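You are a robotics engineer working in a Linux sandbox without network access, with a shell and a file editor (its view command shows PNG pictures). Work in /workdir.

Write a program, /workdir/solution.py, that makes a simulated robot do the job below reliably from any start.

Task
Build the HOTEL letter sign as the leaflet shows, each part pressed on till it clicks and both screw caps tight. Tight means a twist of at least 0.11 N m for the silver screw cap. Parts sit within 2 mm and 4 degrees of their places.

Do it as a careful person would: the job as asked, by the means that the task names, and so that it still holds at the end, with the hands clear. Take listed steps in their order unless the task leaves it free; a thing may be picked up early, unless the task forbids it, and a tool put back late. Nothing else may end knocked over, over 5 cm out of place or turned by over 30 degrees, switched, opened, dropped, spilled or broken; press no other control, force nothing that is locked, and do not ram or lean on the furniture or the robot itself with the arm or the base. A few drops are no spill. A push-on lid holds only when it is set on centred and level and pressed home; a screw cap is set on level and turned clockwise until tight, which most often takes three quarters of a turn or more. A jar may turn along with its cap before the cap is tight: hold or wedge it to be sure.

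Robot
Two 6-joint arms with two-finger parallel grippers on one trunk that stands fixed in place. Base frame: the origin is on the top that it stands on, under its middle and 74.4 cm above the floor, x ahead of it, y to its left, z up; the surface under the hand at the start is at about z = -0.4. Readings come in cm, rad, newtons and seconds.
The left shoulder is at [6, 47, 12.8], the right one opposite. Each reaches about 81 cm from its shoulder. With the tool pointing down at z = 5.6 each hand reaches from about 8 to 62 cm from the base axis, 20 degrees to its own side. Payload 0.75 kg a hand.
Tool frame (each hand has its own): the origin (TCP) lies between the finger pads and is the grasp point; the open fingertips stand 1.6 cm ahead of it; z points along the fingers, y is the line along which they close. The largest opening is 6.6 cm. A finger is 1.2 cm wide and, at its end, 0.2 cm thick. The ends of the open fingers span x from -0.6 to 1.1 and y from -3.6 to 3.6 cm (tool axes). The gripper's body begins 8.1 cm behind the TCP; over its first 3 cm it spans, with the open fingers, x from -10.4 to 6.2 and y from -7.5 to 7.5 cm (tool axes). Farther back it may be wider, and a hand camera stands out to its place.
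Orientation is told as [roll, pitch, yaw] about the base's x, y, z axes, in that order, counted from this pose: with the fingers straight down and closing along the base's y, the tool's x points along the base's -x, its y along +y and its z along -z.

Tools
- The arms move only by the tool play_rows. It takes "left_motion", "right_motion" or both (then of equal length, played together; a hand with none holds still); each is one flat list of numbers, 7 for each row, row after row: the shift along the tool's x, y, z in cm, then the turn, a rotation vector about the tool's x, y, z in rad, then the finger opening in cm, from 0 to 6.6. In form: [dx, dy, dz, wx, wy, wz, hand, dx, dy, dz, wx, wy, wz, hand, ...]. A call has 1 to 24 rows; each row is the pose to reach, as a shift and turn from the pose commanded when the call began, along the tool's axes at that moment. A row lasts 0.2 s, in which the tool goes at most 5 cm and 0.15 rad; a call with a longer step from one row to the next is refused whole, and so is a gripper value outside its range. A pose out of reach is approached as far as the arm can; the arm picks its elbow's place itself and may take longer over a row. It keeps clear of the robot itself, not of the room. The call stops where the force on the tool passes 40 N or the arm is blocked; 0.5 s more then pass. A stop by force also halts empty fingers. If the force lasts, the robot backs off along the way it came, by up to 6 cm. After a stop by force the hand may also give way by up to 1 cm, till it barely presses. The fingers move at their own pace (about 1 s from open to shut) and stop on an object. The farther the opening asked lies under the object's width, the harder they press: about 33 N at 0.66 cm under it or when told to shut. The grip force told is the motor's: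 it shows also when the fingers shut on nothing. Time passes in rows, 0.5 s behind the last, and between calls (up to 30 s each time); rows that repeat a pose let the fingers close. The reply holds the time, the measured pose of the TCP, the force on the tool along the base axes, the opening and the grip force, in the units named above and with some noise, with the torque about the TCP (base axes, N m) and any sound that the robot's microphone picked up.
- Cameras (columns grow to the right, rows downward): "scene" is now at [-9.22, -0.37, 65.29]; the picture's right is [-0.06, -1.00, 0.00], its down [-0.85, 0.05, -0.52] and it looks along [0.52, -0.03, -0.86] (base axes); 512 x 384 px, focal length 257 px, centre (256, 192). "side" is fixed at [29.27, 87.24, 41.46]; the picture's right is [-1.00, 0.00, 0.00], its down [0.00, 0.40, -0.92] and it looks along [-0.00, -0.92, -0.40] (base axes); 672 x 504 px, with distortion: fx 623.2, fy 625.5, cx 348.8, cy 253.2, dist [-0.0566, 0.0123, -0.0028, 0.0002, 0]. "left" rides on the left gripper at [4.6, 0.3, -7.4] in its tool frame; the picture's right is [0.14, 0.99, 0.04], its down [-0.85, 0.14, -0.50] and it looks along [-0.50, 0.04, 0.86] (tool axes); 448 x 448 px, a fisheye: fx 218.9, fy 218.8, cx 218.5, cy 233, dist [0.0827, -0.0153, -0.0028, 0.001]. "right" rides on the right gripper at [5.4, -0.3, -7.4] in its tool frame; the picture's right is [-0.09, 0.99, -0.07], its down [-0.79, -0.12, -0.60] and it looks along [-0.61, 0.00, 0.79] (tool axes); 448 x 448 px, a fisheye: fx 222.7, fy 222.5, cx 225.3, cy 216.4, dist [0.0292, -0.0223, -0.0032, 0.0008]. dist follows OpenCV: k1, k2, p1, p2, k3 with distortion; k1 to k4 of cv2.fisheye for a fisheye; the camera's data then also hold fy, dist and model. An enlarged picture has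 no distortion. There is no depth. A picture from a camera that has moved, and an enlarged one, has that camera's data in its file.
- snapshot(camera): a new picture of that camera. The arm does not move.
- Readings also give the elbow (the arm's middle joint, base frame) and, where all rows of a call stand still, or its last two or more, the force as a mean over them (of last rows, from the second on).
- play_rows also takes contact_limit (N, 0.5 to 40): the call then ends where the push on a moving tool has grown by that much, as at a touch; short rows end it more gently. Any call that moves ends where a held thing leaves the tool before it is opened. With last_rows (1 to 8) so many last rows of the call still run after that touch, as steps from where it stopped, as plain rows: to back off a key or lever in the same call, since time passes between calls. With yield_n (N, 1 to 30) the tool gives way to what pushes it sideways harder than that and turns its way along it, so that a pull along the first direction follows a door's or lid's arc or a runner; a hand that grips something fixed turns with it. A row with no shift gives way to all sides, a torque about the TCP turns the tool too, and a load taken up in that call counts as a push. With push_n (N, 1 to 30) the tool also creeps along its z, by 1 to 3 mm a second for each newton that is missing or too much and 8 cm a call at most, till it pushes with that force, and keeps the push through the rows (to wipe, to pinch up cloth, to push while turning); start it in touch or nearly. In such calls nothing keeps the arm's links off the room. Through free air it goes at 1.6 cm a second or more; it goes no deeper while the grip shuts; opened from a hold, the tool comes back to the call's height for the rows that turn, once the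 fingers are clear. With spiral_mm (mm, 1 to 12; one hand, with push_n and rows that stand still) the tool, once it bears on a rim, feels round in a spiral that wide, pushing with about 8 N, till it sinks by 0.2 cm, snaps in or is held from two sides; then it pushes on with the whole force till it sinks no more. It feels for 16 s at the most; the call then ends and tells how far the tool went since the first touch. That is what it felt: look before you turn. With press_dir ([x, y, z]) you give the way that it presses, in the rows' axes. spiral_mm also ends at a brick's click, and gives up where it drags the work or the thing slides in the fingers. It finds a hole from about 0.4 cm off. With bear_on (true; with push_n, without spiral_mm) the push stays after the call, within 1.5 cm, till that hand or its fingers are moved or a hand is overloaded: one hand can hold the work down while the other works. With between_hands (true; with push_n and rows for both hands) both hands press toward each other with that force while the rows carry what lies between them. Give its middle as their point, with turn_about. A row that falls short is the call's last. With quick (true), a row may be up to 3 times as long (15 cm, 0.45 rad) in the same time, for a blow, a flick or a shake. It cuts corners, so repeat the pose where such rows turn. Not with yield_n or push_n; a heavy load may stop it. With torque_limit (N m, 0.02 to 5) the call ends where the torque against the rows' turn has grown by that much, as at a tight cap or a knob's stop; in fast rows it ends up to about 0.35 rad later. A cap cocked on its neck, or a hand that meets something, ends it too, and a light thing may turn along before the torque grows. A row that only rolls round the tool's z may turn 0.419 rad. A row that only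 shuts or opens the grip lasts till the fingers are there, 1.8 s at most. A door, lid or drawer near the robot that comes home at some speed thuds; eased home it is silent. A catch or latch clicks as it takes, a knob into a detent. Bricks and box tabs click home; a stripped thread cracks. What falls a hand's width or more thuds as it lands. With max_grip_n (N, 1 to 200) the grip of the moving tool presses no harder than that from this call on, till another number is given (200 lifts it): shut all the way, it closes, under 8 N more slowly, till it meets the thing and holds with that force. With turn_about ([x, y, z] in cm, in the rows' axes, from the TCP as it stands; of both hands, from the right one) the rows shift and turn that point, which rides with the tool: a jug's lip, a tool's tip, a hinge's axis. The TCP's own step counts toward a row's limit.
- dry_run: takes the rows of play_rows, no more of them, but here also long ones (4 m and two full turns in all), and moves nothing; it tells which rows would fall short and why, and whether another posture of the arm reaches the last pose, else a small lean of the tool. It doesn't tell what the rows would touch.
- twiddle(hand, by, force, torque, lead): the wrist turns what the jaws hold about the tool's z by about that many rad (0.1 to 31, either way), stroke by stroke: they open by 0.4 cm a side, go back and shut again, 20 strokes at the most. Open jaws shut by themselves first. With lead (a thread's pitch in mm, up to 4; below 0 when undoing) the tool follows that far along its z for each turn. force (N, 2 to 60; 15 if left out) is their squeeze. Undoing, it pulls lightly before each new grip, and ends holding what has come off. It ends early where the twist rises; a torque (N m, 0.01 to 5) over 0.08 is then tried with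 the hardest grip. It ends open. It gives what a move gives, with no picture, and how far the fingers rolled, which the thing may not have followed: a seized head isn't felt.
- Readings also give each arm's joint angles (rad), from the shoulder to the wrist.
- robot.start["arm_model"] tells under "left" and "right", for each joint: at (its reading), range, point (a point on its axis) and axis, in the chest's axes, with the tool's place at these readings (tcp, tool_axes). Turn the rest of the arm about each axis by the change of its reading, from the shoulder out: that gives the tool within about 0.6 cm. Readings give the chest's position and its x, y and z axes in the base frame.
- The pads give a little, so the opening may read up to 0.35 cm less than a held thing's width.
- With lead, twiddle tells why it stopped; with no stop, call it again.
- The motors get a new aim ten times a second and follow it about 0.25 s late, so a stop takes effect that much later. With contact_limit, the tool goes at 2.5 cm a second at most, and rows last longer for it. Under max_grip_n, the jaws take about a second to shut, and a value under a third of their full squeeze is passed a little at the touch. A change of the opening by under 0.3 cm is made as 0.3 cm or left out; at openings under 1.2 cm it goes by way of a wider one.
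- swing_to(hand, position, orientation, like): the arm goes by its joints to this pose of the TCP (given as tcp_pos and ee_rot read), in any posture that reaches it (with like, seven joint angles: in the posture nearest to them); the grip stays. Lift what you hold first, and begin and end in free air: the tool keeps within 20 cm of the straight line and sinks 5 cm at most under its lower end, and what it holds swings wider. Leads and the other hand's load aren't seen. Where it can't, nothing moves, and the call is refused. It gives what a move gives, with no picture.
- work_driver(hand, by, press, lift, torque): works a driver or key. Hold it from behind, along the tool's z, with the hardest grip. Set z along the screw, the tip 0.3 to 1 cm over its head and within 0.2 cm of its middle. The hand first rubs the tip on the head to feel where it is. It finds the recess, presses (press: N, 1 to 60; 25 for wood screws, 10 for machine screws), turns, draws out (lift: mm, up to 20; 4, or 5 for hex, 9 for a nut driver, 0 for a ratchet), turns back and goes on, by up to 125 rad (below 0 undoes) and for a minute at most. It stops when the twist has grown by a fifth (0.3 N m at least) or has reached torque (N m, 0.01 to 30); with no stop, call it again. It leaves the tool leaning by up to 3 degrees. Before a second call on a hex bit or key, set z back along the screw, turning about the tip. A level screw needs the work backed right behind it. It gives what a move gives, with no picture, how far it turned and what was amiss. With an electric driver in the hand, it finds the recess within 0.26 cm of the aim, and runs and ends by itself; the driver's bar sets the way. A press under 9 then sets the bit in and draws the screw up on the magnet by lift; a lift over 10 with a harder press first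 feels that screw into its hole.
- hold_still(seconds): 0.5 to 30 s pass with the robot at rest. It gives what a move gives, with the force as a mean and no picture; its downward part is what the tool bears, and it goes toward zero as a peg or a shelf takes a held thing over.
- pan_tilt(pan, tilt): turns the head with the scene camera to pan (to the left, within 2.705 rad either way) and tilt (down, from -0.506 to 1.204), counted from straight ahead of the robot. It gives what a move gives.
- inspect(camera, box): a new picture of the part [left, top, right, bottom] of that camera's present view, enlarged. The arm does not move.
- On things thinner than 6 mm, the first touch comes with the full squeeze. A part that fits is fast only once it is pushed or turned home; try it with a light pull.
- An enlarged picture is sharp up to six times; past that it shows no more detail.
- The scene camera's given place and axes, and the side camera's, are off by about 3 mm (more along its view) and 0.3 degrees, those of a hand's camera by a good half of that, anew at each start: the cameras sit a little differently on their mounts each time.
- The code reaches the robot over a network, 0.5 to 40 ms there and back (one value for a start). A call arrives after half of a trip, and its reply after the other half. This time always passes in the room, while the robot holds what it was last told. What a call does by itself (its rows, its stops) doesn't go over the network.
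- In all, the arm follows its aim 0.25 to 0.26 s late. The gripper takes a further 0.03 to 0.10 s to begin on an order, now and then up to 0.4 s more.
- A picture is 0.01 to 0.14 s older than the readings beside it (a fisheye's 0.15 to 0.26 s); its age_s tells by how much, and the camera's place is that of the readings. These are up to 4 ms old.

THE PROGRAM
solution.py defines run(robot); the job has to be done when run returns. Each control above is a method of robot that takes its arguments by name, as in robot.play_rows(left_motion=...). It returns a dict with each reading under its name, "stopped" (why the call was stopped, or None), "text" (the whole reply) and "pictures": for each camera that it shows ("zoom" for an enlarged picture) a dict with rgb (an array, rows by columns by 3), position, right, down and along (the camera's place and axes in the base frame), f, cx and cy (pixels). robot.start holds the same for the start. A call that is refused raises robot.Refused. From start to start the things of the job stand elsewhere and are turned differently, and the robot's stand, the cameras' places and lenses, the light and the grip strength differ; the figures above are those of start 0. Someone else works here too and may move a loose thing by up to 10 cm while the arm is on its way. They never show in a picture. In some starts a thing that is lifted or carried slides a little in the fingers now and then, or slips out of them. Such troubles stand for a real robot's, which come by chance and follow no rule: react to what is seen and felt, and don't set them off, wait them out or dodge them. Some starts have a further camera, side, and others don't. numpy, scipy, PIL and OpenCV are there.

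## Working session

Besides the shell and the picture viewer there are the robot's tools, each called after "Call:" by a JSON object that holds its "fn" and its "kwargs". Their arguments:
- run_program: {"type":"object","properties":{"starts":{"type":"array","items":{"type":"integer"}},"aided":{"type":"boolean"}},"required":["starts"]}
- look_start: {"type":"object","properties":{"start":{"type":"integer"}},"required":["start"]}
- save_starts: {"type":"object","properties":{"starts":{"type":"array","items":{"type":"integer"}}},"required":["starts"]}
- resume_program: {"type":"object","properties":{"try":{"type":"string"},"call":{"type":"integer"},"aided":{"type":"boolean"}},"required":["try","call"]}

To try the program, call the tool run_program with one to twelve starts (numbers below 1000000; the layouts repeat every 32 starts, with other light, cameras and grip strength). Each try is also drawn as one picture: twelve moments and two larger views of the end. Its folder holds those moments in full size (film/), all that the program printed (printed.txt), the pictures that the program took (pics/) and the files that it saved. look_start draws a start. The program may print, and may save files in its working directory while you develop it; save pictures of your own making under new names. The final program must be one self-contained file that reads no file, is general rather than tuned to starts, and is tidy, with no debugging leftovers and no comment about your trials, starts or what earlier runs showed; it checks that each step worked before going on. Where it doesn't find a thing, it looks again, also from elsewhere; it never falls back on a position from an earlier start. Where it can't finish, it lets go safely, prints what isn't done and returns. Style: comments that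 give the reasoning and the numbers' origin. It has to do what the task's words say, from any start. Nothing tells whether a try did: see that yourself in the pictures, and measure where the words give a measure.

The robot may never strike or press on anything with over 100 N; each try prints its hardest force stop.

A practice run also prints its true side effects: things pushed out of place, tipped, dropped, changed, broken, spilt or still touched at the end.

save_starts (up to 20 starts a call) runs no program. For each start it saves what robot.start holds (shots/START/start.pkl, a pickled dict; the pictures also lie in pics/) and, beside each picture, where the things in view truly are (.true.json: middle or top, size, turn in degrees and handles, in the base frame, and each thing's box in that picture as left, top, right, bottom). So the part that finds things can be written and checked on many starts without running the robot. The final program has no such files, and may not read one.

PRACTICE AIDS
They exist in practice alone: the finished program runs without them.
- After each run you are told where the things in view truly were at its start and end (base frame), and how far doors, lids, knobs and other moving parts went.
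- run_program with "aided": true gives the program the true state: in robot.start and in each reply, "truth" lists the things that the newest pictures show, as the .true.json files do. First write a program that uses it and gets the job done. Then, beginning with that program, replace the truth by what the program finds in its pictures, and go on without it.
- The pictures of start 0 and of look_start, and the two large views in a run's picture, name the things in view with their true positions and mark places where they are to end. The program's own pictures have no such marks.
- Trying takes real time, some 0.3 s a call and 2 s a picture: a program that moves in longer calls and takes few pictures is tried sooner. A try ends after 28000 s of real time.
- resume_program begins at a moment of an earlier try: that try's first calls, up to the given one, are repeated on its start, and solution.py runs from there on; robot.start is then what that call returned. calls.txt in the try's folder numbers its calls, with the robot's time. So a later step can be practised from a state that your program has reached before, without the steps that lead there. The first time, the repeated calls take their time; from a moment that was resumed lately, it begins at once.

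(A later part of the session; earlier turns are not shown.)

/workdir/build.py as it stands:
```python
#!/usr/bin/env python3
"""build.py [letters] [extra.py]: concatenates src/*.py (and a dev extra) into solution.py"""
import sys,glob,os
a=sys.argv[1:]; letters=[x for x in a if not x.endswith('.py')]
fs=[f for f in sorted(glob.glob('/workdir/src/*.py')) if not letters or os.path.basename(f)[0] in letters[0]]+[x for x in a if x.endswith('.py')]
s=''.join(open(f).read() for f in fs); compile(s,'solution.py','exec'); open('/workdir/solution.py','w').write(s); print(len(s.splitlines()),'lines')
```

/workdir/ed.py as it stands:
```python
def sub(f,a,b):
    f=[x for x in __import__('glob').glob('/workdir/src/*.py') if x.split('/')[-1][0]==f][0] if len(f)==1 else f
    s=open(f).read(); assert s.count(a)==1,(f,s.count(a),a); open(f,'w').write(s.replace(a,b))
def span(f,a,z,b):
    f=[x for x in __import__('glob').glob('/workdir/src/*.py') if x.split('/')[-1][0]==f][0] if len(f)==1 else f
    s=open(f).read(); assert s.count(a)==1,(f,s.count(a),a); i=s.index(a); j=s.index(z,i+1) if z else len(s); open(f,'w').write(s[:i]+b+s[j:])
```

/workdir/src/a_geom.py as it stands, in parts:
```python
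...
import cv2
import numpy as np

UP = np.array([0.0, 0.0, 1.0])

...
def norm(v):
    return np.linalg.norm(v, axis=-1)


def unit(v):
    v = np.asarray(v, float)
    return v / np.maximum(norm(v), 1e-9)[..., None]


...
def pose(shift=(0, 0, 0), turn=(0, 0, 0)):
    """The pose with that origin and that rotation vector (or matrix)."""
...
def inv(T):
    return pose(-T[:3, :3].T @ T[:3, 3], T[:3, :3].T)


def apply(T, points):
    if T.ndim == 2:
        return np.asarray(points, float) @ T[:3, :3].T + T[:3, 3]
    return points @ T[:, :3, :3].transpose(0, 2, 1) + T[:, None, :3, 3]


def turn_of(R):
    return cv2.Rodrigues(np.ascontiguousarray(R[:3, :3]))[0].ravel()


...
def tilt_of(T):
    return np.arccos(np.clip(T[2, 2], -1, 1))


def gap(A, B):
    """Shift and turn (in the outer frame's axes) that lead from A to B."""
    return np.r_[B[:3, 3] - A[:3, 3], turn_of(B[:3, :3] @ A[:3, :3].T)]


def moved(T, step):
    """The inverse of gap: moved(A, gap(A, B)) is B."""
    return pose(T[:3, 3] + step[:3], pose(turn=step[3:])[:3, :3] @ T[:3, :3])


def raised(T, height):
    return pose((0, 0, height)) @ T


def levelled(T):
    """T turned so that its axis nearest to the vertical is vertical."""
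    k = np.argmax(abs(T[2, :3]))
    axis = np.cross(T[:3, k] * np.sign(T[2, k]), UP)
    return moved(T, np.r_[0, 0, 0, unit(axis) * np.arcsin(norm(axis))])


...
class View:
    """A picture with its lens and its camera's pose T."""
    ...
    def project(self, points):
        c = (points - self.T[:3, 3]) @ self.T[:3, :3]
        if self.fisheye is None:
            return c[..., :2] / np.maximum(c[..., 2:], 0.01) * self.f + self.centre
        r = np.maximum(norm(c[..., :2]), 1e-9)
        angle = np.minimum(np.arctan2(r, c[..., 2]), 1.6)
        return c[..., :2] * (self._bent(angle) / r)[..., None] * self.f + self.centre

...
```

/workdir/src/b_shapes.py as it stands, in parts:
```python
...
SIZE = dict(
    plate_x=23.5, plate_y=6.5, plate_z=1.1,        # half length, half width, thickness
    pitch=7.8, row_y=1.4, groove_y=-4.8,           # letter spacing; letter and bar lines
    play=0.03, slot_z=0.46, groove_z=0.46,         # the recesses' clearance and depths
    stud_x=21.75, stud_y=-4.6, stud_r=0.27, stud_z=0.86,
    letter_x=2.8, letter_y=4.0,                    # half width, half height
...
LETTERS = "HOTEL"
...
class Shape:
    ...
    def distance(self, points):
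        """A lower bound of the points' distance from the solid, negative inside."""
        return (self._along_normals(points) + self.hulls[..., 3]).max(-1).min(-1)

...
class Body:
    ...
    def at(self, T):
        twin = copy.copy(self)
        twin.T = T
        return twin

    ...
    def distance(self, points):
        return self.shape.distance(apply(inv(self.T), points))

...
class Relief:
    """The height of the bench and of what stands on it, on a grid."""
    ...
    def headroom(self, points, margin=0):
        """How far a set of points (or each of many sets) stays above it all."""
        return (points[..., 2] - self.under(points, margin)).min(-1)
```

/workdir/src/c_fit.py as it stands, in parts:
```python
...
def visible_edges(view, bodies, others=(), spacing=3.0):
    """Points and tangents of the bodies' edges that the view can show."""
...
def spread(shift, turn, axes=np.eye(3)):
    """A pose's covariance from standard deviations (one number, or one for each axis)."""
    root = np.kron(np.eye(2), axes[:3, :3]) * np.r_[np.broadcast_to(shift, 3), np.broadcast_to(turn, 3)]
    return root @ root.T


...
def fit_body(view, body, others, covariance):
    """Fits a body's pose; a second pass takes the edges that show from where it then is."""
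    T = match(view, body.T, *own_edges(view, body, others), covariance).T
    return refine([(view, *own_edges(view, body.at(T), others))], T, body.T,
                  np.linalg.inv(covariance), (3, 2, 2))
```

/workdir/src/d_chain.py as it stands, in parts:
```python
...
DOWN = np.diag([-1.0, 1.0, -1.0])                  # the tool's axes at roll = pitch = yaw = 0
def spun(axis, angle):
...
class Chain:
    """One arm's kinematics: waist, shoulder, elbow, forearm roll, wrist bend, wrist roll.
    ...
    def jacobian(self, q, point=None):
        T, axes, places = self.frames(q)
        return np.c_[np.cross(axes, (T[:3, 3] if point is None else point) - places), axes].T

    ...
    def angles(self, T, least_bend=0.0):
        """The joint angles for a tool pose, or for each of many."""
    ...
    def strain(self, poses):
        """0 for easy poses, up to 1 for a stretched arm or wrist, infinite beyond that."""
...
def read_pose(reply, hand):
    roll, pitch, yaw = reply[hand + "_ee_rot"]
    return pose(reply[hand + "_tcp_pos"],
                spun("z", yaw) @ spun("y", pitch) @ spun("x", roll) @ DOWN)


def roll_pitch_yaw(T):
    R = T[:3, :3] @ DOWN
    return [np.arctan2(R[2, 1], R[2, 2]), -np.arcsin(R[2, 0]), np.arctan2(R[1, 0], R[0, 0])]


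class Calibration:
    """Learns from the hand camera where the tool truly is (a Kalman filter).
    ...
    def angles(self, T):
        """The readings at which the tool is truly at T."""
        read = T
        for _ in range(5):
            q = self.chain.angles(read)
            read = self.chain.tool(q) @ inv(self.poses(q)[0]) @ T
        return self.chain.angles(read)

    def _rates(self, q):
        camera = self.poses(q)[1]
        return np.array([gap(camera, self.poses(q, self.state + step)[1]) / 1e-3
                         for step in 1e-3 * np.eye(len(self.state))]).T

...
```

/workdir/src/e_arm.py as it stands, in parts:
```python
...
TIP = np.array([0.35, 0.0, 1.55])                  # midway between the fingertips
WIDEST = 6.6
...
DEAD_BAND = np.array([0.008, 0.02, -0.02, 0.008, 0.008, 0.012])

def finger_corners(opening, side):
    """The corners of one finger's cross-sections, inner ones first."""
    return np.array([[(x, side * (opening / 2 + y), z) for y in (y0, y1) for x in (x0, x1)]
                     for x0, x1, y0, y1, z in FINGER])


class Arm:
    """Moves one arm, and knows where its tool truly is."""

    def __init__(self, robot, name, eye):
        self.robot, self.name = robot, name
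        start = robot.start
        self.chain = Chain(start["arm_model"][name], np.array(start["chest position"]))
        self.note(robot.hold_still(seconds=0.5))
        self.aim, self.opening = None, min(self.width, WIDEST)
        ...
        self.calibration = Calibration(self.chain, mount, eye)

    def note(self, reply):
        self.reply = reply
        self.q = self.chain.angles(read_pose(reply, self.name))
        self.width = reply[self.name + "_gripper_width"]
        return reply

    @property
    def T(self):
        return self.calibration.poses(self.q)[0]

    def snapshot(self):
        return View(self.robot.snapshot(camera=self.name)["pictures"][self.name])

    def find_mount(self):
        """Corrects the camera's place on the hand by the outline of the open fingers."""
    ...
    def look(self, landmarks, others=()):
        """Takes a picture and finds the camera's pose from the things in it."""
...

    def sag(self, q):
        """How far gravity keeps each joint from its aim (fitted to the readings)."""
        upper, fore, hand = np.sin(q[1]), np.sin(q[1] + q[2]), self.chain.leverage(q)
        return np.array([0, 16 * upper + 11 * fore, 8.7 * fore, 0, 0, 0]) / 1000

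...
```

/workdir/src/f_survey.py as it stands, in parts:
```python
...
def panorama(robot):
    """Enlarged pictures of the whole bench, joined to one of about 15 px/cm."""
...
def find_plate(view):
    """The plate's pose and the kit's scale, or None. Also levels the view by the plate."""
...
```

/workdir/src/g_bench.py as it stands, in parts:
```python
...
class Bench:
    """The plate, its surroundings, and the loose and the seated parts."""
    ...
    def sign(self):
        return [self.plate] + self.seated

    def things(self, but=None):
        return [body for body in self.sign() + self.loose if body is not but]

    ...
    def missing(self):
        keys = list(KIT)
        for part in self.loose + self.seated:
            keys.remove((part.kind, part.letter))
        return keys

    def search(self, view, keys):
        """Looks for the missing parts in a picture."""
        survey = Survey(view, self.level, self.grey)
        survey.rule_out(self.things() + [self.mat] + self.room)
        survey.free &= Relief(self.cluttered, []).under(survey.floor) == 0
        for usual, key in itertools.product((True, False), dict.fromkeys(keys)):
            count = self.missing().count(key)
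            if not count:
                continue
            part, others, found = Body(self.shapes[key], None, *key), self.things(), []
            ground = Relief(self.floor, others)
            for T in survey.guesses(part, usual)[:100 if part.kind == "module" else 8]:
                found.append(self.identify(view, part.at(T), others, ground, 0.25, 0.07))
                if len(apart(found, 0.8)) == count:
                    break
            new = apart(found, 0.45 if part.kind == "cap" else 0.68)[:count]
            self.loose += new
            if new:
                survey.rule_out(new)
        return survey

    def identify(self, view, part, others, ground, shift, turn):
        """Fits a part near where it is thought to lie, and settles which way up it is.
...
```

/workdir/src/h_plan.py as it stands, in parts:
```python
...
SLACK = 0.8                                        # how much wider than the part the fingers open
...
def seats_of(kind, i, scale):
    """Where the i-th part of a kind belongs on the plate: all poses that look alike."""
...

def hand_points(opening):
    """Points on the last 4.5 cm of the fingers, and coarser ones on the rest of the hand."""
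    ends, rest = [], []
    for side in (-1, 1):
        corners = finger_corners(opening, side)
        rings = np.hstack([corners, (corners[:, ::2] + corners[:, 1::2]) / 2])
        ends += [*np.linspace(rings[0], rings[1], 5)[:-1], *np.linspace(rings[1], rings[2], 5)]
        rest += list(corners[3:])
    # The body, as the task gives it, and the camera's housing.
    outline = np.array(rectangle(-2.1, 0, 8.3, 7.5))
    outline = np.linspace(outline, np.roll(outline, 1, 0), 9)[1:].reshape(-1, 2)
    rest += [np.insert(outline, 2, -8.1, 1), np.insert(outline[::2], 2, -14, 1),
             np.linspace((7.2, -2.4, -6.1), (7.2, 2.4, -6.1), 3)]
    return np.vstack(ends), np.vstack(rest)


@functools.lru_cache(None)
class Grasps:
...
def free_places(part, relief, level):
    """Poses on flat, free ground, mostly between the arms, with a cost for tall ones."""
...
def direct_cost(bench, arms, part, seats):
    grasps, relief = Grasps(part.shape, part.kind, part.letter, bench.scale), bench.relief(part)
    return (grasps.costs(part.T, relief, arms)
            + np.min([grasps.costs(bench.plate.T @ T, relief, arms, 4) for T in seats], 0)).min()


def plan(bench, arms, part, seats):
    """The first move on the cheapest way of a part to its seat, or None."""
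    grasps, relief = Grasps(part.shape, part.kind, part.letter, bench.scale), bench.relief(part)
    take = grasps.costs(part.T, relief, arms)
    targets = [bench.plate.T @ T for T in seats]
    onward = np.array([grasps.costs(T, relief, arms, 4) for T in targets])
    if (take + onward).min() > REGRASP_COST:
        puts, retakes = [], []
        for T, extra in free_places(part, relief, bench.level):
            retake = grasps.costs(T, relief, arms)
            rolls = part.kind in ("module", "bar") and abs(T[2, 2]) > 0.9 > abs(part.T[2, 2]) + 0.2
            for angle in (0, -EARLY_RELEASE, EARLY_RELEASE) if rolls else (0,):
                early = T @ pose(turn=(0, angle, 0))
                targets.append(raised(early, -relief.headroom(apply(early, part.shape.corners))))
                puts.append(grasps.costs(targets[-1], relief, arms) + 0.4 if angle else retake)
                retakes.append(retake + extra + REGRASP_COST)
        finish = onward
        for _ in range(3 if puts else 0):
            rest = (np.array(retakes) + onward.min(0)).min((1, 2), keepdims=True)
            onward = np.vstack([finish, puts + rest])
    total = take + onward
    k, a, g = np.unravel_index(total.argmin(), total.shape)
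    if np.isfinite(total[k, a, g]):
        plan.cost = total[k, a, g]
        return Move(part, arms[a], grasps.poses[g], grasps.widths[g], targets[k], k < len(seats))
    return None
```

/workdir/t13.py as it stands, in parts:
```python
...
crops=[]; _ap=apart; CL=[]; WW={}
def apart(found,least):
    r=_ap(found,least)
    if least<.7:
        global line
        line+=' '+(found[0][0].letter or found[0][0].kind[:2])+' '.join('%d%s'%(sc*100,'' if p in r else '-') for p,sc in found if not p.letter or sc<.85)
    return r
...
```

```bash
cd /workdir && python3 - <<'E'
from ed import *
sub('h','raised(early, -relief.headroom(apply(early, part.shape.corners)))','raised(early, 0.25 * bool(angle) - relief.headroom(apply(early, part.shape.corners)))')
# hand_points belongs with the arm
s=open('src/h_plan.py').read(); a=s.index('def hand_points'); b=s.index('@functools.lru_cache'); hp=s[a:b]; open('src/h_plan.py','w').write(s[:a]+s[b:])
span('e','class Arm:','    @property',hp+'''def backed(T, distance):
    return T @ pose((0, 0, -distance))


class Mishap(Exception):
    """Things are not as expected: time to let go, look over the bench and try anew."""


class Arm:
    """Moves one arm, and knows where its tool truly is."""

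    def __init__(self, robot, name):
        self.robot, self.name = robot, name
        start = robot.start
        self.chain = Chain(start["arm_model"][name], np.array(start["chest position"]))
        # Drawn in like this, it hides nothing from the scene camera.
        self.rest = pose(self.chain.shoulder + (19, 0, 13), DOWN)
        self.clicked = self.calibrated = False
        self.note(robot.hold_still(seconds=0.5))
        self.aim, self.opening = self.q, min(self.width, WIDEST)
        mount = inv(self.chain.tool(self.q)) @ self.snapshot().T
        self.calibration = Calibration(self.chain, mount, np.array(start["pictures"]["scene"]["position"]))

    def note(self, reply):
        self.reply = reply
        self.q = self.chain.angles(read_pose(reply, self.name))
        self.width = reply[self.name + "_gripper_width"]
        self.clicked |= any(word in str(reply.get("heard")) for word in ("snap", "click"))
        return reply

''')
span('e','    def sag(self',None,'''    def aim_for(self, q):
        """The aim that makes up for gravity's sag (fitted to the readings)."""
        upper, fore = np.sin(q[1]), np.sin(q[1] + q[2])
        return q - np.array([0, 0.016 * upper + 0.011 * fore, 0.0087 * fore, 0, 0, 0])

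    def swing(self, q):
        """Goes to an absolute pose, after which the robot's aim is known exactly."""
        T = self.chain.tool(self.aim_for(q))
        self.note(self.robot.swing_to(hand=self.name, position=T[:3, 3].tolist(),
                                      orientation=list(map(float, roll_pitch_yaw(T)))))
        self.aim = self.aim_for(q)

    def play(self, aims, opening=None, **options):
        """Plays rows that lead through these joint aims."""
        self.opening = self.opening if opening is None else float(np.clip(opening, 0, WIDEST))
        for chunk in np.array_split(aims, (len(aims) + 23) // 24):
            back = inv(self.chain.tool(self.aim))
            steps = [back @ self.chain.tool(aim) for aim in chunk]
            rows = np.ravel([np.r_[step[:3, 3], turn_of(step), self.opening] for step in steps])
            reply = self.note(self.robot.play_rows(**{self.name + "_motion": rows.tolist()}, **options))
            if reply["stopped"] or "out of reach" in reply["text"]:
                self.aim = self.q                  # as the robot has it after a stop
                raise Mishap(reply["stopped"] or "out of reach")
            self.aim = chunk[-1]

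    def line(self, aims, step):
        """The aims on the way through these, in steps (cm) that a row allows."""
        path = [self.aim]
        for aim in aims:
            for n in itertools.count(int(abs(aim - path[-1]).max() / 0.14) + 1):
                part = np.linspace(path[-1], aim, n + 1)
                tools = [self.chain.tool(q) for q in part]
                if (norm(np.reshape(list(map(gap, tools, tools[1:])), (n, 2, 3))) < (step, 0.14)).all():
                    break
            path += list(part[1:])
        return path[1:]

    def go(self, poses, opening=None, step=2.0):
        path = self.line([self.aim_for(self.calibration.angles(T)) for T in poses], step)
        # The last row stands still: the hand camera's pictures are 0.25 s old.
        self.play(path + path[-1:], opening)

    def travel(self, goal, relief, load=(), opening=None):
        """Goes to a pose over all that is in the way; no higher than that, in case the load slips."""
        points = np.vstack([*hand_points(self.width), *hand_points(opening or self.width), *load])
        start = self.T
        for height in min(start[2, 3], goal[2, 3]) + np.arange(0, 25, 1.5):
            ends = [raised(T, max(0, height - T[2, 3])) for T in (start, goal)]
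            path = np.linspace(*map(self.calibration.angles, ends), 40)
            poses = np.array([self.calibration.poses(q)[0] for q in path])
            room = relief.headroom(apply(poses, points), 1.25)
            if room.min() > 1.6:
                break
        self.go([T for T, end in zip(ends, (start, goal)) if T[2, 3] > end[2, 3]] + [goal], opening, 4.0)

    def settle(self, T, within, tries, opening=None):
        """Brings the tool to T. The aim swings through the joints' dead band and
        dies down, which leaves them near its middle; what remains is taken off the aim."""
        q = self.calibration.angles(T)
        aim = self.aim_for(q)
        fading = np.array([1.5, -1.3, 1.1, -0.9, 0.7, -0.5, 0])[:, None]
        for attempt in range(tries):
            self.play(self.line([aim], 1.0) + list(aim + fading * DEAD_BAND), opening)
            if norm(gap(self.T, T) * [1, 1, 0.5, 3, 3, 6]) < within:
                break
            aim = aim + (q - self.q) / (attempt + 1.5)

    def tip_rates(self, q):
        return self.chain.jacobian(q, apply(self.chain.tool(q), TIP))

    def lower(self, distance):
        """Lowers by the shoulder alone: the other joints stay stuck, so nothing drifts sideways."""
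        aim = self.aim + [0, 0.013 - distance / self.tip_rates(self.q)[2, 1], 0, 0, 0, 0]
        self.play(list(np.linspace(self.aim, aim, 5)[1:]) + [aim])

    def push(self, forces, aim):
        """Plays rows that add these forces (N) at the fingertips to what the aim brings."""
        rates = self.tip_rates(self.q)[:3]
        self.play([aim + force @ rates / STIFFNESS for force in forces])
''')
sub('e','''

def finger_corners''','''STIFFNESS = np.array([3440, 21200, 18200, 800, 2960, 800])  # N cm/rad, measured by pressing


def finger_corners''')
sub('e','''        return View(self.robot.snapshot(camera=self.name)["pictures"][self.name])''','''        return View(self.robot.snapshot(camera=self.name)["pictures"][self.name])''')
span('d','''        """The readings at which''','    def _rates','''        """The readings at which the tool is truly at T, or as near as the arm gets."""
        read = T
        for _ in range(5):
            q = self.chain.angles(read, 0.2)
            read = self.chain.tool(q) @ inv(self.poses(q)[0]) @ T
        return np.clip(self.chain.angles(read, 0.2), *(self.chain.limits + (0.04, -0.04)).T)

''')
sub('g','''    def search(self''','''    def review(self, view):
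        """Checks in a new panorama where everything is, and forgets what isn't there."""
        fit = fit_body(view, self.plate, self.things(self.plate), spread((0.3, 0.3, 0.01), (1e-4, 1e-4, 0.01)))
        if fit.score > 0.7:
            for body in self.sign()[::-1]:
                body.T = fit.T @ inv(self.plate.T) @ body.T
        found = [self.find_again(view, part) for part in self.loose]
        self.loose = apart([pair for pair in found if pair[1] > least_score(pair[0])], 0)

    def find_again(self, view, part):
        others = self.things(part)
        return self.identify(view, part, others, Relief(self.floor, others), 0.25, 0.07)

    def search(self''')
sub('g','apart(found, 0.45 if part.kind == "cap" else 0.68)','apart(found, least_score(part))')
sub('g','def apart(','''def least_score(part):
    """Parts score over 0.8 and chance under 0.65, but a cap mirrors the ground and shows faintly."""
    return 0.45 if part.kind == "cap" else 0.68


def apart(''')
E
cat > src/i_job.py <<'E'


# --------------------------------------------------------------------------
# The job
# --------------------------------------------------------------------------

# The leaflet's steps: the kind of part, how many, and how far above its seat
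# it first touches (the depth of slot or groove, the height of module, peg or stud).
STEPS = dict(module=(5, 0.46), block=(5, 0.9), face=(5, 0.5), bar=(1, 0.46), cap=(2, 0.86))


class Builder:
    def __init__(self, robot):
        self.robot = robot
        self.arms = [Arm(robot, "left"), Arm(robot, "right")]
        self.arm = None                            # the arm at work; the other one rests
        self.held = self.hold = self.grip = None   # the part in hand, its pose there, its width
        for arm in self.arms:
            arm.swing(arm.chain.angles(arm.rest))
        view = panorama(robot)
        self.bench, self.camera = Bench(view, *find_plate(view)), view.T
        self.bench.search(view, KIT)

    def use(self, arm):
        """Puts the working arm to rest and takes another, or none."""
        if self.arm and self.arm is not arm:
            self.arm.travel(self.arm.rest, self.bench.relief(), opening=WIDEST)
        self.arm = arm
        if arm and not arm.calibrated:
            self.calibrate()

    def calibrate(self):
        """Looks at the sign from several poses, first from a height that no error can bridge."""
        arm, bench = self.arm, self.bench
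        shoulder = arm.chain.shoulder
        way = (apply(bench.plate.T, (-15 * np.sign(shoulder[1]), 0, 0)) - shoulder) * [1, 1, 0]
        x, y, _ = shoulder + unit(way) * np.clip(norm(way), 32, 48)
        for dx, height, yaw, lean in ((0, 20, 0, 0), (4, 15, 0.9, 0.1), (9, 11, -0.7, -0.2)):
            turn = spun("y", lean) @ spun("z", yaw * -np.sign(shoulder[1])) @ DOWN
            arm.go([pose((x + dx, y, bench.level + height), turn)], WIDEST, 4.0)
            if not arm.calibrated:
                arm.calibrated = arm.find_mount()
            arm.look(bench.things())

    def survey(self):
        self.use(None)
        view = panorama(self.robot)
        view.T = self.camera
        self.bench.review(view)
        self.bench.search(view, KIT)

    def sight(self, part):
        """Finds a loose part with the hand camera; tells whether it lay as it was thought to."""
        view = self.arm.look(self.bench.things(part) + [self.bench.mat], [part])
        found, score = self.bench.find_again(view, part)
        if score < least_score(part) - 0.1:
            raise Mishap("the part isn't where it was")
        change = gap(part.T, found.T)
        part.T, part.leds = found.T, found.leds
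        return norm(change[:3]) < 0.5 and norm(change[3:]) < 0.2

    def take(self, move):
        """Picks a part up, unless a closer look calls for another plan."""
        self.use(move.arm)
        arm, part = move.arm, move.part
        arm.travel(backed(part.T @ move.grasp, 4.5), self.bench.relief(), opening=WIDEST)
        if not self.sight(part):
            return False
        arm.settle(backed(part.T @ move.grasp, 2), 0.2, 2, move.width + SLACK)
        if not self.sight(part):
            return False
        arm.settle(part.T @ move.grasp, 0.13, 3)
        arm.play([arm.aim], 0)
        # The pads give by about 1 mm.
        if abs(arm.width + 0.1 - move.width) > 0.25:
            raise Mishap("the fingers didn't get the part")
        self.held, self.hold, self.grip = part, inv(arm.T) @ part.T, arm.width
        # Closing has centred and aligned it.
        slide = gap(inv(move.grasp), self.hold) * [1, 0, 1, 0, 1, 0]
        self.hold = moved(inv(move.grasp), slide)
        return True

    def carry(self, T):
        """Brings the held part to a pose."""
        load = [apply(self.hold, self.held.shape.points[::4])]
        self.arm.travel(T @ inv(self.hold), self.bench.relief(self.held), load)
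        self.check_hold()

    def check_hold(self):
        """Looks where the hand is, and how the part sits in it."""
        arm, bench, part = self.arm, self.bench, self.held
        if arm.width < self.grip - 0.5:
            raise Mishap("the part has slipped out")
        part.T = arm.T @ self.hold
        near_sign = bench.plate.distance(part.T[:3, 3]) < 7
        view = arm.look(bench.sign() if near_sign else bench.things(part) + [bench.mat], bench.loose)
        view.T = inv(arm.T) @ arm.calibration.poses(arm.q)[1]
        # Between the fingers it can slide along the tool's x and z, and turn about y.
        fits = []
        for slack in (1, 3):
            fits.append(fit_body(view, part.at(self.hold), [], spread(
                (0.15 * slack, 0.05, 0.15 * slack), (0.03, 0.05 * slack, 0.02))))
            if fits[-1].score > 0.85:
                break
        self.fit = fit = max(fits, key=lambda f: f.score)
        if fit.score < 0.4:
            raise Mishap("the part doesn't sit in the fingers as it should")
        self.hold, part.T = fit.T, arm.T @ fit.T

    def release(self):
        arm = self.arm
        self.held = None
        arm.play([arm.aim] * 2, arm.width + SLACK + 0.1)
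        arm.go([backed(arm.T, 3.5)])

    def set_down(self, T):
        arm, part = self.arm, self.held
        self.carry(raised(T, 2))
        if norm(gap(T, levelled(T))) > 0.1:
            arm.settle(T @ inv(self.hold), 0.12, 3)
            part.leds = np.array([0.2, 0, 0, 0])
        else:
            arm.settle(raised(T, 0.3) @ inv(self.hold), 0.3, 1)
            arm.lower(0.4)
        part.T = levelled(arm.T @ self.hold)
        part.T = raised(part.T, -self.bench.relief(part).headroom(part.points()))
        self.release()

    def height_over(self, seat):
        return (inv(seat) @ self.arm.T @ self.hold)[2, 3]

    def engage(self, seat):
        """Sets the held part on its seat so that it sinks in. The play is only 0.3 mm."""
        arm, entry = self.arm, STEPS[self.held.kind][1] * self.bench.scale
        self.carry(raised(seat, entry + 2))
        for _ in range(4):
            arm.settle(raised(seat, entry + 0.45) @ inv(self.hold), 0.2, 2)
            self.check_hold()
            arm.settle(raised(seat, entry + 0.15) @ inv(self.hold), 0.1, 3)
            arm.lower(self.height_over(seat) - entry + 0.35)
            if self.height_over(seat) > entry - 0.22:
                # It stands on the rim: stir it round with a growing force until it drops in.
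                arm.push([(1 + 0.13 * i) * np.array([np.cos(1.3 * i), np.sin(1.3 * i), 0])
                          for i in range(18)] + [0 * UP] * 2, arm.aim)
            if arm.clicked or self.height_over(seat) < entry - 0.2:
                return
        raise Mishap("the part doesn't go in")

    def press(self, forces):
        """Presses straight down, harder and harder until it clicks; ends bearing lightly."""
        arm = self.arm
        aim, force = arm.aim_for(arm.q), 3
        for goal in forces:
            if not arm.clicked:
                arm.push(-np.outer(np.r_[np.linspace(force, goal, 5)[1:], goal], UP), aim)
                force = goal
        arm.push(-np.outer(np.linspace(force, 1, 4)[1:], UP), arm.aim_for(arm.q))

    def snap_on(self, seat):
        arm, part, width = self.arm, self.held, self.grip
        arm.clicked = False
        self.engage(seat)
        self.press((14, 22))
        tool = seat @ inv(self.hold)
        part.T = seat
        self.release()
        if not arm.clicked:
            # The fingers slide along a part from about 22 N on, so they push on its top instead.
            opening = max(0, width - SIZE["stem"])
            tips = apply(tool, hand_points(opening)[0])
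            tool = raised(tool, part.points()[:, 2].max() - tips[:, 2].min())
            arm.play([arm.aim], opening)
            arm.settle(raised(tool, 0.4), 0.15, 2)
            arm.lower(0.5)
            self.press((20, 26, 31))
            arm.go([raised(tool, 2.5)])
        arm.play([arm.aim] * 2, WIDEST)
        view = arm.look(self.bench.sign(), self.bench.loose)
        self.fit = fit = fit_body(view, part, self.bench.sign(), spread(0.1, 0.02))
        if not arm.clicked:
            raise Mishap("no click")
        self.bench.loose.remove(part)
        self.bench.seated.append(part)

    def screw_on(self, seat):
        pass

    def recover(self):
        arm = self.arm
        if arm:
            if self.held and arm.width > 0.5:
                arm.go([raised(arm.T, 2)])
                arm.swing(arm.q)
                self.set_down(self.place_nearby())
            else:
                self.release()
                arm.swing(arm.q)
        self.survey()

    def place_nearby(self):
        part, relief = self.held, self.bench.relief(self.held)
        places = np.array([T for T, _ in free_places(part, relief, self.bench.level)])
        tools = places @ inv(self.hold)
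        room = relief.headroom(apply(tools, np.vstack(hand_points(self.grip + SLACK))), 1.25)
        cost = (self.arm.chain.strain(tools) + np.where(room > 0.1, 0, np.inf) + 5 * tools[:, 2, 2]
                + 0.05 * norm(places[:, :3, 3] - part.T[:3, 3]))
        return places[cost.argmin()]

    def choose(self, kind, todo):
        """The next part and seat, from the pairing that needs the fewest regrasps."""
        bench = self.bench
        parts = [part for part in bench.loose if part.kind == kind]
        costs = np.full((len(parts), len(todo)), 100.0)
        for (j, part), (k, i) in itertools.product(enumerate(parts), enumerate(todo)):
            if part.letter in ("", LETTERS[i]):
                costs[j, k] = min(4, direct_cost(bench, self.arms, part, seats_of(kind, i, bench.scale)))
        j, k = min(zip(*linear_sum_assignment(costs)), key=lambda pair: costs[pair])
        return parts[j], todo[k]

    def step(self, kind):
        todo = list(range(STEPS[kind][0]))
        for _ in range(10 + 8 * len(todo)):
            try:
                part, i = self.choose(kind, todo)
                move = plan(self.bench, self.arms, part, seats_of(kind, i, self.bench.scale))
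                if not self.take(move):
                    continue
                if not move.last:
                    self.set_down(move.target)
                    continue
                (self.screw_on if kind == "cap" else self.snap_on)(move.target)
                todo.remove(i)
                if not todo:
                    return True
            except Mishap as mishap:
                self.mishap = mishap
                self.recover()
        return False
E
python3 - <<'E'
import sys; sys.path.insert(0,'/workdir')
from ed import *
sub('a','import numpy as np\n','import numpy as np\nfrom scipy.optimize import linear_sum_assignment\n')
E
cat > x/hooks.py <<'E'


import time, pickle, traceback
np.set_printoptions(precision=2,suppress=True,linewidth=200)
LOG=open('log.txt','w'); ST=dict(t=0,n=0,mis=0,w=time.time())
def log(*a): print('%4d'%ST['t'],*a,file=LOG,flush=True)
def dump(view,bodies,name):
    k=2 if view.rgb.shape[0]<500 else 1
    im=cv2.resize(view.rgb*(.7+.3*view.usable[...,None]),None,fx=k,fy=k,interpolation=cv2.INTER_CUBIC).clip(0,255).astype('u1')
    for u in (view.project(visible_edges(view,bodies,spacing=5)[0])+.5)*k-.5:
        if 0<=u[0]<im.shape[1]-1 and 0<=u[1]<im.shape[0]-1: im[int(u[1]):int(u[1])+2,int(u[0]):int(u[0])+2]=(255,0,0)
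    cv2.imwrite('%03d%s.jpg'%(ST['n'],name),im[...,::-1],[1,88])
def hook(cls,name,before=None,after=None):
    f=getattr(cls,name)
    def g(self,*a,**k):
        c=before(self,*a,**k) if before else None
        r=f(self,*a,**k)
        if after: after(self,r,c,*a,**k)
        return r
    setattr(cls,name,g)
def _note(s,r,c,reply):
    ST['t']=reply['t']
    if reply.get('heard') or reply['stopped']: log('   HEARD' ,reply.get('heard'),reply['stopped'],reply[s.name+'_contact_force'])
hook(Arm,'note',after=_note)
def _look(s,v,c,*a): ST['n']+=1; ST['v']=v; ST['vT']=v.T; ST['l']='#%d look %.2f/%d %s'%(ST['n'],v.fit.score,v.fit.count,v.surprise[:3])
hook(Arm,'look',after=_look)
def _again(s,r,c,view,part):
    if view.fisheye is not None:
        log('  ',ST['l'],'part %.2f'%r[1],gap(part.T,r[0].T),r[0].leds if part.kind=='module' else ''); dump(view,s.things(part)+[r[0],s.mat],'sight')
hook(Bench,'find_again',after=_again)
def _hold(s,r,c):
    log('  ',ST['l'],'hold %.2f/%d'%(s.fit.score,s.fit.count),gap(c,s.hold),'w %.2f'%s.arm.width); v=ST['v']; v.T=s.arm.calibration.poses(s.arm.q)[1]; dump(v,s.bench.things(),'hold')
hook(Builder,'check_hold',lambda s:s.hold,_hold)
LEAN=lambda T:int(round(180-np.degrees(tilt_of(T))))
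hook(Builder,'take',lambda s,m:log('MOVE',m.part.kind,m.part.letter,m.arm.name,m.part.T[:3,3],'->',m.target[:3,3],'seat' if m.last else 'stage','lean',LEAN(m.part.T@m.grasp),LEAN(m.target@m.grasp),'w %.2f cost %.1f wall %d'%(m.width,plan.cost,time.time()-ST['w'])),
     lambda s,r,c,m:log('   took',r,'w %.2f'%m.arm.width,'miss',gap(m.part.T@m.grasp,m.arm.T)[:3]))
hook(Builder,'engage',lambda s,seat:ST.update(seat=seat,b=s))
def OFF():
    b=ST.get('b'); return gap(np.eye(4),inv(ST['seat'])@b.arm.T@b.hold) if b and b.held and norm((b.held.T-ST['seat'])[:3,3])<4 else ''
hook(Arm,'lower',lambda s,d:OFF(),lambda s,r,c,d:log('   lower',c,OFF(),s.reply[s.name+'_contact_force']))
hook(Arm,'push',None,lambda s,r,c,f,a:log('   push %d'%norm(np.array(f))[-1],OFF(),s.reply[s.name+'_contact_force']))
hook(Builder,'snap_on',None,lambda s,r,c,seat:(log('  ',ST['l'],'SEATED %.2f'%s.fit.score,gap(np.eye(4),inv(seat)@s.fit.T)),dump(ST['v'],s.bench.things(),'seated')))
hook(Builder,'calibrate',None,lambda s,r,c:log('calibrated',s.arm.name,s.arm.calibrated,ST['l']))
def _search(s,r,c,view,keys):
    if len(keys)==len(KIT): ST['n']+=1; log('#%d SURVEY missing'%ST['n'],s.missing(),'scale %.3f'%s.scale,s.plate.T[:3,3]); dump(view,s.things(),'survey')
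hook(Bench,'search',None,_search)
def _recover(s):
    log('MISHAP',s.mishap); ST['mis']+=1
    if ST['mis']>ST.get('max',4): raise SystemError('too many')
hook(Builder,'recover',_recover)
E
cat > x/r1.py <<'E'

def run(robot):
    try:
        b=Builder(robot)
        for kind in('module','block','face','bar'): log('STEP',kind,b.step(kind))
        b.survey()
    except Exception: log(traceback.format_exc())
E
export OMP_NUM_THREADS=1; python3 t15.py 24 && ./build.py x/hooks.py x/r1.py
```

```text
24 21 19s mo:l20/20(1.7) | mo:r20/20(2.5) | blE:r20/20(2.3) | blL:l0/0@15,1(4.4) r0/0 | faH:r0/0@12,-1(2.6) l0/0 | ba:r21/49@38,-34(6.7) r0/0
1792 lines
```

Call:
{"fn": "run_program", "kwargs": {"starts": [0,24]}}

```text
start 0: the program ran to its end; ended at 584 s after 352 calls; force stops 0; side effects: none; picture: runs/012_start0/film.png
truly, at the start (base frame, cm): grey light module middle [46.6, 34.3, 1.0], turned -18.0 degrees; grey light module middle [42.9, 20.0, 1.1], turned -127.0 degrees; grey light module middle [44.8, 12.8, 1.0], turned 153.0 degrees; grey light module middle [44.3, 6.9, 1.0], turned -95.0 degrees; grey light module middle [45.4, -1.7, 1.0], turned -111.0 degrees; white letter h block middle [38.3, -3.4, 1.7], turned 92.0 degrees; white letter o block middle [32.5, 23.4, 1.7], turned 166.0 degrees; white letter t block middle [37.3, 38.5, 0.8], turned -76.0 degrees; white letter e block middle [36.1, 5.5, 1.7], turned 102.0 degrees; white letter l block middle [36.2, 14.1, 1.7], turned -54.0 degrees; yellow letter h face middle [37.9, -42.2, 0.5], turned -175.0 degrees; yellow letter o face middle [38.3, -11.6, 0.9], turned -89.0 degrees; yellow letter t face middle [24.0, -34.4, 0.9], turned -59.0 degrees; yellow letter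 e face middle [28.6, -42.5, 0.5], turned 111.0 degrees; yellow letter l face middle [42.5, -21.4, 0.9], turned 94.0 degrees; red light bar middle [48.6, -16.6, 1.2], turned 91.0 degrees
truly, at the end (base frame, cm): grey light module middle [24.1, 13.6, 1.8], turned 94.0 degrees; grey light module middle [25.6, -3.0, 1.8], turned -85.0 degrees; grey light module middle [26.1, -8.6, 1.8], turned 94.0 degrees; grey light module middle [24.8, 6.2, 1.8], turned 95.0 degrees; grey light module middle [21.5, 3.8, 2.1], turned -179.0 degrees; white letter h block middle [38.3, -3.4, 1.7], turned 92.0 degrees; white letter o block middle [32.5, 23.4, 1.7], turned 166.0 degrees; white letter t block middle [37.3, 38.5, 0.8], turned -76.0 degrees; white letter e block middle [36.1, 5.5, 1.7], turned 102.0 degrees; white letter l block middle [39.3, 14.0, 1.7], turned -50.0 degrees; yellow letter h face middle [37.9, -42.2, 0.5], turned -175.0 degrees; yellow letter o face middle [38.3, -11.6, 0.9], turned -89.0 degrees; yellow letter t face middle [24.0, -34.4, 0.9], turned -59.0 degrees; yellow letter e face middle [28.6, -42.5, 0.5], turned 111.0 degrees; yellow letter l face middle [42.5, -21.4, 0.9], turned 94.0 degrees; red light bar middle [48.6, -16.6, 1.2], turned 91.0 degrees

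start 24: the program ran to its end; ended at 811 s after 485 calls; force stops 0; side effects: face o is still touched; picture: runs/012_start24/film.png
truly, at the start (base frame, cm): grey light module middle [51.0, 22.0, 0.6], turned -68.0 degrees; grey light module middle [51.1, 18.6, 0.6], turned 116.0 degrees; grey light module middle [49.0, 11.2, 0.6], turned -151.0 degrees; grey light module middle [51.7, 4.8, 0.6], turned 167.0 degrees; grey light module middle [51.1, -3.4, 0.6], turned 177.0 degrees; white letter h block middle [42.4, 20.2, 1.2], turned 95.0 degrees; white letter o block middle [36.6, 31.2, 1.2], turned -116.0 degrees; white letter t block middle [42.9, -5.0, 1.2], turned -77.0 degrees; white letter e block middle [44.3, 4.0, 1.2], turned -111.0 degrees; white letter l block middle [42.3, 12.3, 1.2], turned 103.0 degrees; yellow letter h face middle [46.8, -38.6, 0.4], turned 145.0 degrees; yellow letter o face middle [42.4, -13.1, 0.4], turned -105.0 degrees; yellow letter t face middle [44.9, -19.7, 0.4], turned 94.0 degrees; yellow letter e face middle [35.5, -43.4, 0.0], turned 89.0 degrees; yellow letter l face middle [32.6, -33.2, 0.4], turned -73.0 degrees; red light bar middle [51.8, -19.7, 0.5], turned 98.0 degrees
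truly, at the end (base frame, cm): grey light module middle [30.0, 4.7, 1.4], turned 93.0 degrees; grey light module middle [30.4, -4.3, 1.2], turned 93.0 degrees; grey light module middle [29.6, 12.0, 1.2], turned -87.0 degrees; grey light module middle [30.7, -9.9, 1.2], turned 94.0 degrees; grey light module middle [31.1, -17.2, 1.2], turned 93.0 degrees; white letter h block middle [29.6, 10.3, 2.3], turned 92.0 degrees; white letter o block middle [30.0, 3.0, 2.3], turned -88.0 degrees; white letter t block middle [30.4, -4.3, 2.3], turned -88.0 degrees; white letter e block middle [30.8, -11.6, 2.4], turned -87.0 degrees; white letter l block middle [31.2, -18.9, 2.3], turned -87.0 degrees; yellow letter h face middle [46.7, -38.5, 0.4], turned 145.0 degrees; yellow letter o face middle [30.0, 3.0, 4.0], turned 93.0 degrees; yellow letter t face middle [30.4, -4.3, 3.6], turned -87.0 degrees; yellow letter e face middle [35.5, -43.5, -0.1], turned 90.0 degrees; yellow letter l face middle [32.5, -33.2, 0.4], turned -73.0 degrees; red light bar middle [51.7, -19.6, 0.5], turned 98.0 degrees
```

```bash
cd /workdir && cat > lg <<'E'
#!/bin/bash
# lg RUN_PATTERN [grep pattern]: compact log
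cat /workdir/runs/$1/log.txt | grep -E "${2:-.}" | sed -E 's/ +/ /g; s/([[ -])0\./\1./g; s/\[ /[/g; s/ \]/]/g; s/-?\.([] ])/0\1/g'
E
chmod +x lg; ./lg 012_start0 | head -70; ./lg 012_start0 'MOVE|MISH|SURV|SEAT|STEP'
```

```text
 6 #1 SURVEY missing [] scale .954 [23.96 -3.13 1.5]
 6 MOVE module left [42.48 20.12 1.1] -> [24.48 6.16 1.71] seat lean 10 10 w 3.82 cost .3 wall 24
 33 calibrated left True #4 look .88/1011 [.04 .21 .02]
 38 #5 look .81/752 [-.12 .24 .08] part .93 [-.04 .03 0 0 0 .01] [10 -.49 0 -10]
 41 #6 look .77/471 [.01 -.01 -.03] part .91 [-.04 0 0 0 0 -.01] [10 -.87 0 -10]
 45 took True w 3.70 miss [-.03 .1 -.16]
 48 #7 look .97/451 [.17 -.06 -.05] hold .93/114 [-.02 -.01 -.06 -.01 -.01 0] w 3.70
 51 #8 look .97/399 [-.02 -.01 -.12] hold .96/119 [-.01 .01 .02 -.01 .01 0] w 3.70
 59 lower [.16 -.12 .52 0 0 0] [.13 -.11 .46 0 0 0] [-2.3, 3.8, 4.3]
 63 push 0 [-.14 .77 .34 .01 -.01 -.01] [-3.4, 3.7, 5.1]
 66 #9 look .95/414 [-.02 -.03 -.01] hold .95/115 [.02 -.01 -.06 0 .01 0] w 3.70
 74 lower [-.06 -.08 .76 0 0 0] [-.03 -.07 .35 0 0 0] [-1.9, 2.2, 5.1]
 78 push 0 [.02 .04 .2 .01 -.01 0] [.1, -2.4, 2.3]
 80 push 14 [.02 .05 .18 .01 -.01 0] [-1.9, 2.7, 17.2]
 81 push 22 [.01 .04 .17 0 0 0] [-3.8, 4.7, 28.1]
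 82 push 1 [.01 .04 .18 0 0 0] [-.5, -.3, 3.5]
 92 lower [-.1, 1.1, 2.3]
 93 push 20 [-1.3, 2.9, 24.0]
 95 push 26 [-2.7, 3.7, 26.1]
 96 push 31 [-2.4, 3.5, 33.6]
 97 push 1 [-.2, .7, 4.1]
 100 MISHAP no click
 107 #11 SURVEY missing [] scale .954 [23.95 -3.08 1.5]
 107 MOVE module left [24.56 6.28 1.59] -> [25.28 -2.95 1.7] seat lean 0 0 w 3.82 cost .6 wall 148
 120 #12 look .87/991 [-.01 .03 -.01] part .88 [-.12 -.11 .18 0 0 .01] [10 -10 0 -10]
 123 #13 look .87/819 [.02 -.01 -.05] part .92 [-.02 -.01 -.04 0 0 .01] [10 -10 0 -10]
 131 took True w 3.70 miss [.06 -.08 -.01]
 133 #14 look .97/544 [.07 -.02 -.08] hold .94/119 [0 0 -.1 -.02 -.03 0] w 3.70
 138 #15 look .96/443 [-.04 .09 -.07] hold .93/119 [.02 0 -.06 0 .01 0] w 3.70
 142 lower [.03 0 .5 0 -.01 0] [-.01 -.01 .49 0 0 0] [1.3, -3.8, 7.1]
 146 push 0 [.09 .08 .13 .01 -.01 0] [-2.9, 5.9, 1.5]
 148 push 14 [.1 .07 .08 0 -.01 0] [-1.0, -1.3, 14.7]
 149 HEARD snap None [-1.0, -1.3, 22.7]
 149 push 22 [.11 .08 -.01 -.01 -.01 -.01] [-1.0, -1.3, 22.7]
 150 push 1 [.12 .08 -.02 -.01 -.01 -.01] [1.2, -2.7, 2.7]
 155 #16 look .98/595 [.09 -.07 .06] SEATED .88 [-.04 -.01 -.06 0 -.01 0]
 155 MOVE module left [43.87 6.96 1.04] -> [31.3 31.27 1.02] stage lean 10 10 w 1.29 cost 6.9 wall 200
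 161 #17 look .92/984 [-.17 -.1 .09] part .61 [.03 .05 .1 1.55 .25 .01] [0 -.36 -10 -.39]
 161 took False w 6.59 miss [-1.29 1.34 5.56]
 161 MOVE module left [43.9 70 1.14] -> [22.3 1.5 3.41] stage lean 30 60 w 1.15 cost 12.2 wall 207
 166 #18 look .86/810 [-.03 -.11 -.01] part .84 [-.12 -.07 0 0 0 0] [0 -.5 -10 -.43]
 169 #19 look .83/638 [.14 .12 .04] part .86 [-.01 .01 0 0 0 0] [0 -.6 -10 -.48]
 172 took True w 1.25 miss [-.05 -.02 -.1]
 180 #20 look .92/568 [.07 -.05 -.13] hold .85/50 [.24 .04 -1.26 0 -.13 0] w 1.25
 184 lower [-3.9, 2.9, 8.8]
 187 MOVE module left [21.69 1.16 3.41] -> [15.68 26.29 1.09] stage lean 50 40 w 1.15 cost 5.7 wall 233
 199 #21 look .76/683 [.2 .03 .11] part .89 [.86 .56 .01 0 0 -1.57] [-.55 -10 -.66 -10]
 199 took False w 6.59 miss [2.34 2.83 3.64]
 199 MOVE module right [22.55 1.72 3.42] -> [25.8 1.73 2.14] stage lean 60 30 w 1.15 cost 6.0 wall 243
 217 calibrated right True #24 look .86/849 [-.18 .04 .08]
 224 #25 look .84/706 [-.07 -.13 -.08] part .90 [-.18 .14 0 0 0 -3.14] [-.66 -10 -10 -10]
 224 took False w 6.59 miss [3.49 -5.6 2.44]
 224 MOVE module right [22.36 1.86 3.42] -> [22.57 -5.19 3.41] stage lean 0 0 w 1.29 cost 8.3 wall 264
 233 #26 look .86/1092 [.07 .15 .18] part .90 [.18 -.19 0 0 0 .03] [-.7 -10 -10 -10]
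 236 #27 look .86/926 [-.01 -.03 -.07] part .87 [-.02 0 0 0 0 -.02] [-.71 -10 -10 -10]
 244 took True w 1.25 miss [.12 .09 -.04]
 247 #28 look .93/323 [-.03 -.11 -.08] hold .89/31 [-.09 -.04 .08 .01 0 0] w 1.25
 251 lower [-1.1, -1.3, .1]
 253 MOVE module left [22.4 -5.17 3.41] -> [15.68 26.29 1.09] stage lean 50 40 w 1.15 cost 4.7 wall 286
 267 #29 look .94/1215 [0 -.1 -.03] part .86 [.02 -.02 .02 0 0 .02] [10 -10 -10 -10]
 272 #30 look .94/973 [.02 -.06 -.12] part .91 [.03 -.03 0 0 0 -.02] [10 -10 -10 -10]
 280 took True w 1.04 miss [.03 .1 -.09]
 287 #31 look .92/695 [-.15 -.16 .14] hold .84/74 [-.09 -.02 .35 -.01 .06 0] w 1.04
 291 lower [-.9, 1.6, 5.6]
 293 MOVE module left [15.69 26.58 1.09] -> [24.44 6.22 1.7] seat lean 0 0 w 3.82 cost .0 wall 314
 299 #32 look .89/792 [0 .02 -.05] part .79 [-.16 -.1 .02 0 0 .02] [10 -10 -10 -10]
 302 #33 look .88/683 [-.01 -.01 -.01] part .86 [.01 .02 0 0 0 .01] [10 -10 -10 -10]
 307 took True w 3.70 miss [-.01 -.01 -.04]
 309 #34 look .95/402 [.03 .14 -.05] hold .91/115 [0 -.01 .01 -.02 -.02 0] w 3.70
 314 #35 look .95/402 [.03 -.08 -.05] hold .93/116 [-.02 .01 .05 0 .01 0] w 3.70
 6 #1 SURVEY missing [] scale .954 [23.96 -3.13 1.5]
 6 MOVE module left [42.48 20.12 1.1] -> [24.48 6.16 1.71] seat lean 10 10 w 3.82 cost .3 wall 24
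 100 MISHAP no click
 107 #11 SURVEY missing [] scale .954 [23.95 -3.08 1.5]
 107 MOVE module left [24.56 6.28 1.59] -> [25.28 -2.95 1.7] seat lean 0 0 w 3.82 cost .6 wall 148
 155 #16 look .98/595 [.09 -.07 .06] SEATED .88 [-.04 -.01 -.06 0 -.01 0]
 155 MOVE module left [43.87 6.96 1.04] -> [31.3 31.27 1.02] stage lean 10 10 w 1.29 cost 6.9 wall 200
 161 MOVE module left [43.9 70 1.14] -> [22.3 1.5 3.41] stage lean 30 60 w 1.15 cost 12.2 wall 207
 187 MOVE module left [21.69 1.16 3.41] -> [15.68 26.29 1.09] stage lean 50 40 w 1.15 cost 5.7 wall 233
 199 MOVE module right [22.55 1.72 3.42] -> [25.8 1.73 2.14] stage lean 60 30 w 1.15 cost 6.0 wall 243
 224 MOVE module right [22.36 1.86 3.42] -> [22.57 -5.19 3.41] stage lean 0 0 w 1.29 cost 8.3 wall 264
 253 MOVE module left [22.4 -5.17 3.41] -> [15.68 26.29 1.09] stage lean 50 40 w 1.15 cost 4.7 wall 286
 293 MOVE module left [15.69 26.58 1.09] -> [24.44 6.22 1.7] seat lean 0 0 w 3.82 cost .0 wall 314
 332 #36 look .96/461 [.05 .01 .03] SEATED .92 [0 0 .01 .01 -.01 0]
 332 MOVE module left [46.09 34.31 1.03] -> [26.01 10.23 2.55] stage lean 30 40 w 3.82 cost 4.2 wall 363
 360 MOVE module left [26.03 10.25 2.14] -> [23.76 13.63 1.7] seat lean 0 0 w 3.82 cost .1 wall 383
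 397 #44 look .94/464 [.05 -.03 -.02] SEATED .95 [-.01 0 .01 0 -.01 0]
 397 MOVE module left [44.32 12.89 1.04] -> [26.5 24.62 1.5] stage lean 30 40 w 3.82 cost 6.1 wall 419
 425 MOVE module left [26.48 24.62 1.09] -> [25.8 -8.61 1.7] seat lean 10 10 w 3.82 cost .3 wall 441
 458 #52 look .93/574 [-.01 -.03 0] SEATED .97 [.03 .01 .03 .01 .01 -.01]
 458 MOVE module right [44.96 -1.6 1.04] -> [21.24 3.7 2.07] stage lean 20 20 w 1.29 cost 7.2 wall 476
 494 MOVE module left [21.21 3.78 2.07] -> [22.92 2.79 2.55] stage lean 40 30 w 3.82 cost 4.2 wall 503
 504 MOVE module right [21.11 3.79 2.19] -> [23.15 -12.23 2.07] stage lean 50 40 w 3.82 cost 11.4 wall 510
 520 MOVE module right [21.37 3.87 2.19] -> [23.15 -12.23 2.07] stage lean 50 40 w 3.82 cost 11.4 wall 520
 524 MISHAP the part isn't where it was
 533 #60 SURVEY missing [] scale .954 [23.89 -3.05 1.5]
 533 MOVE module right [21.08 3.92 2.19] -> [23.15 -12.23 2.07] stage lean 50 40 w 3.82 cost 11.4 wall 535
 548 MOVE module right [21.32 3.88 2.19] -> [23.15 -12.23 2.07] stage lean 50 40 w 3.82 cost 11.4 wall 543
 552 MISHAP the part isn't where it was
 561 #64 SURVEY missing [] scale .954 [23.89 -3.05 1.49]
 561 MOVE module right [21.08 3.92 2.19] -> [23.15 -12.23 2.07] stage lean 50 40 w 3.82 cost 11.4 wall 558
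 573 MISHAP the part isn't where it was
 583 #66 SURVEY missing [('module', '')] scale .954 [23.89 -3.05 1.49]
 for kind in('module','block','face','bar'): log('STEP',kind,b.step(kind))
```

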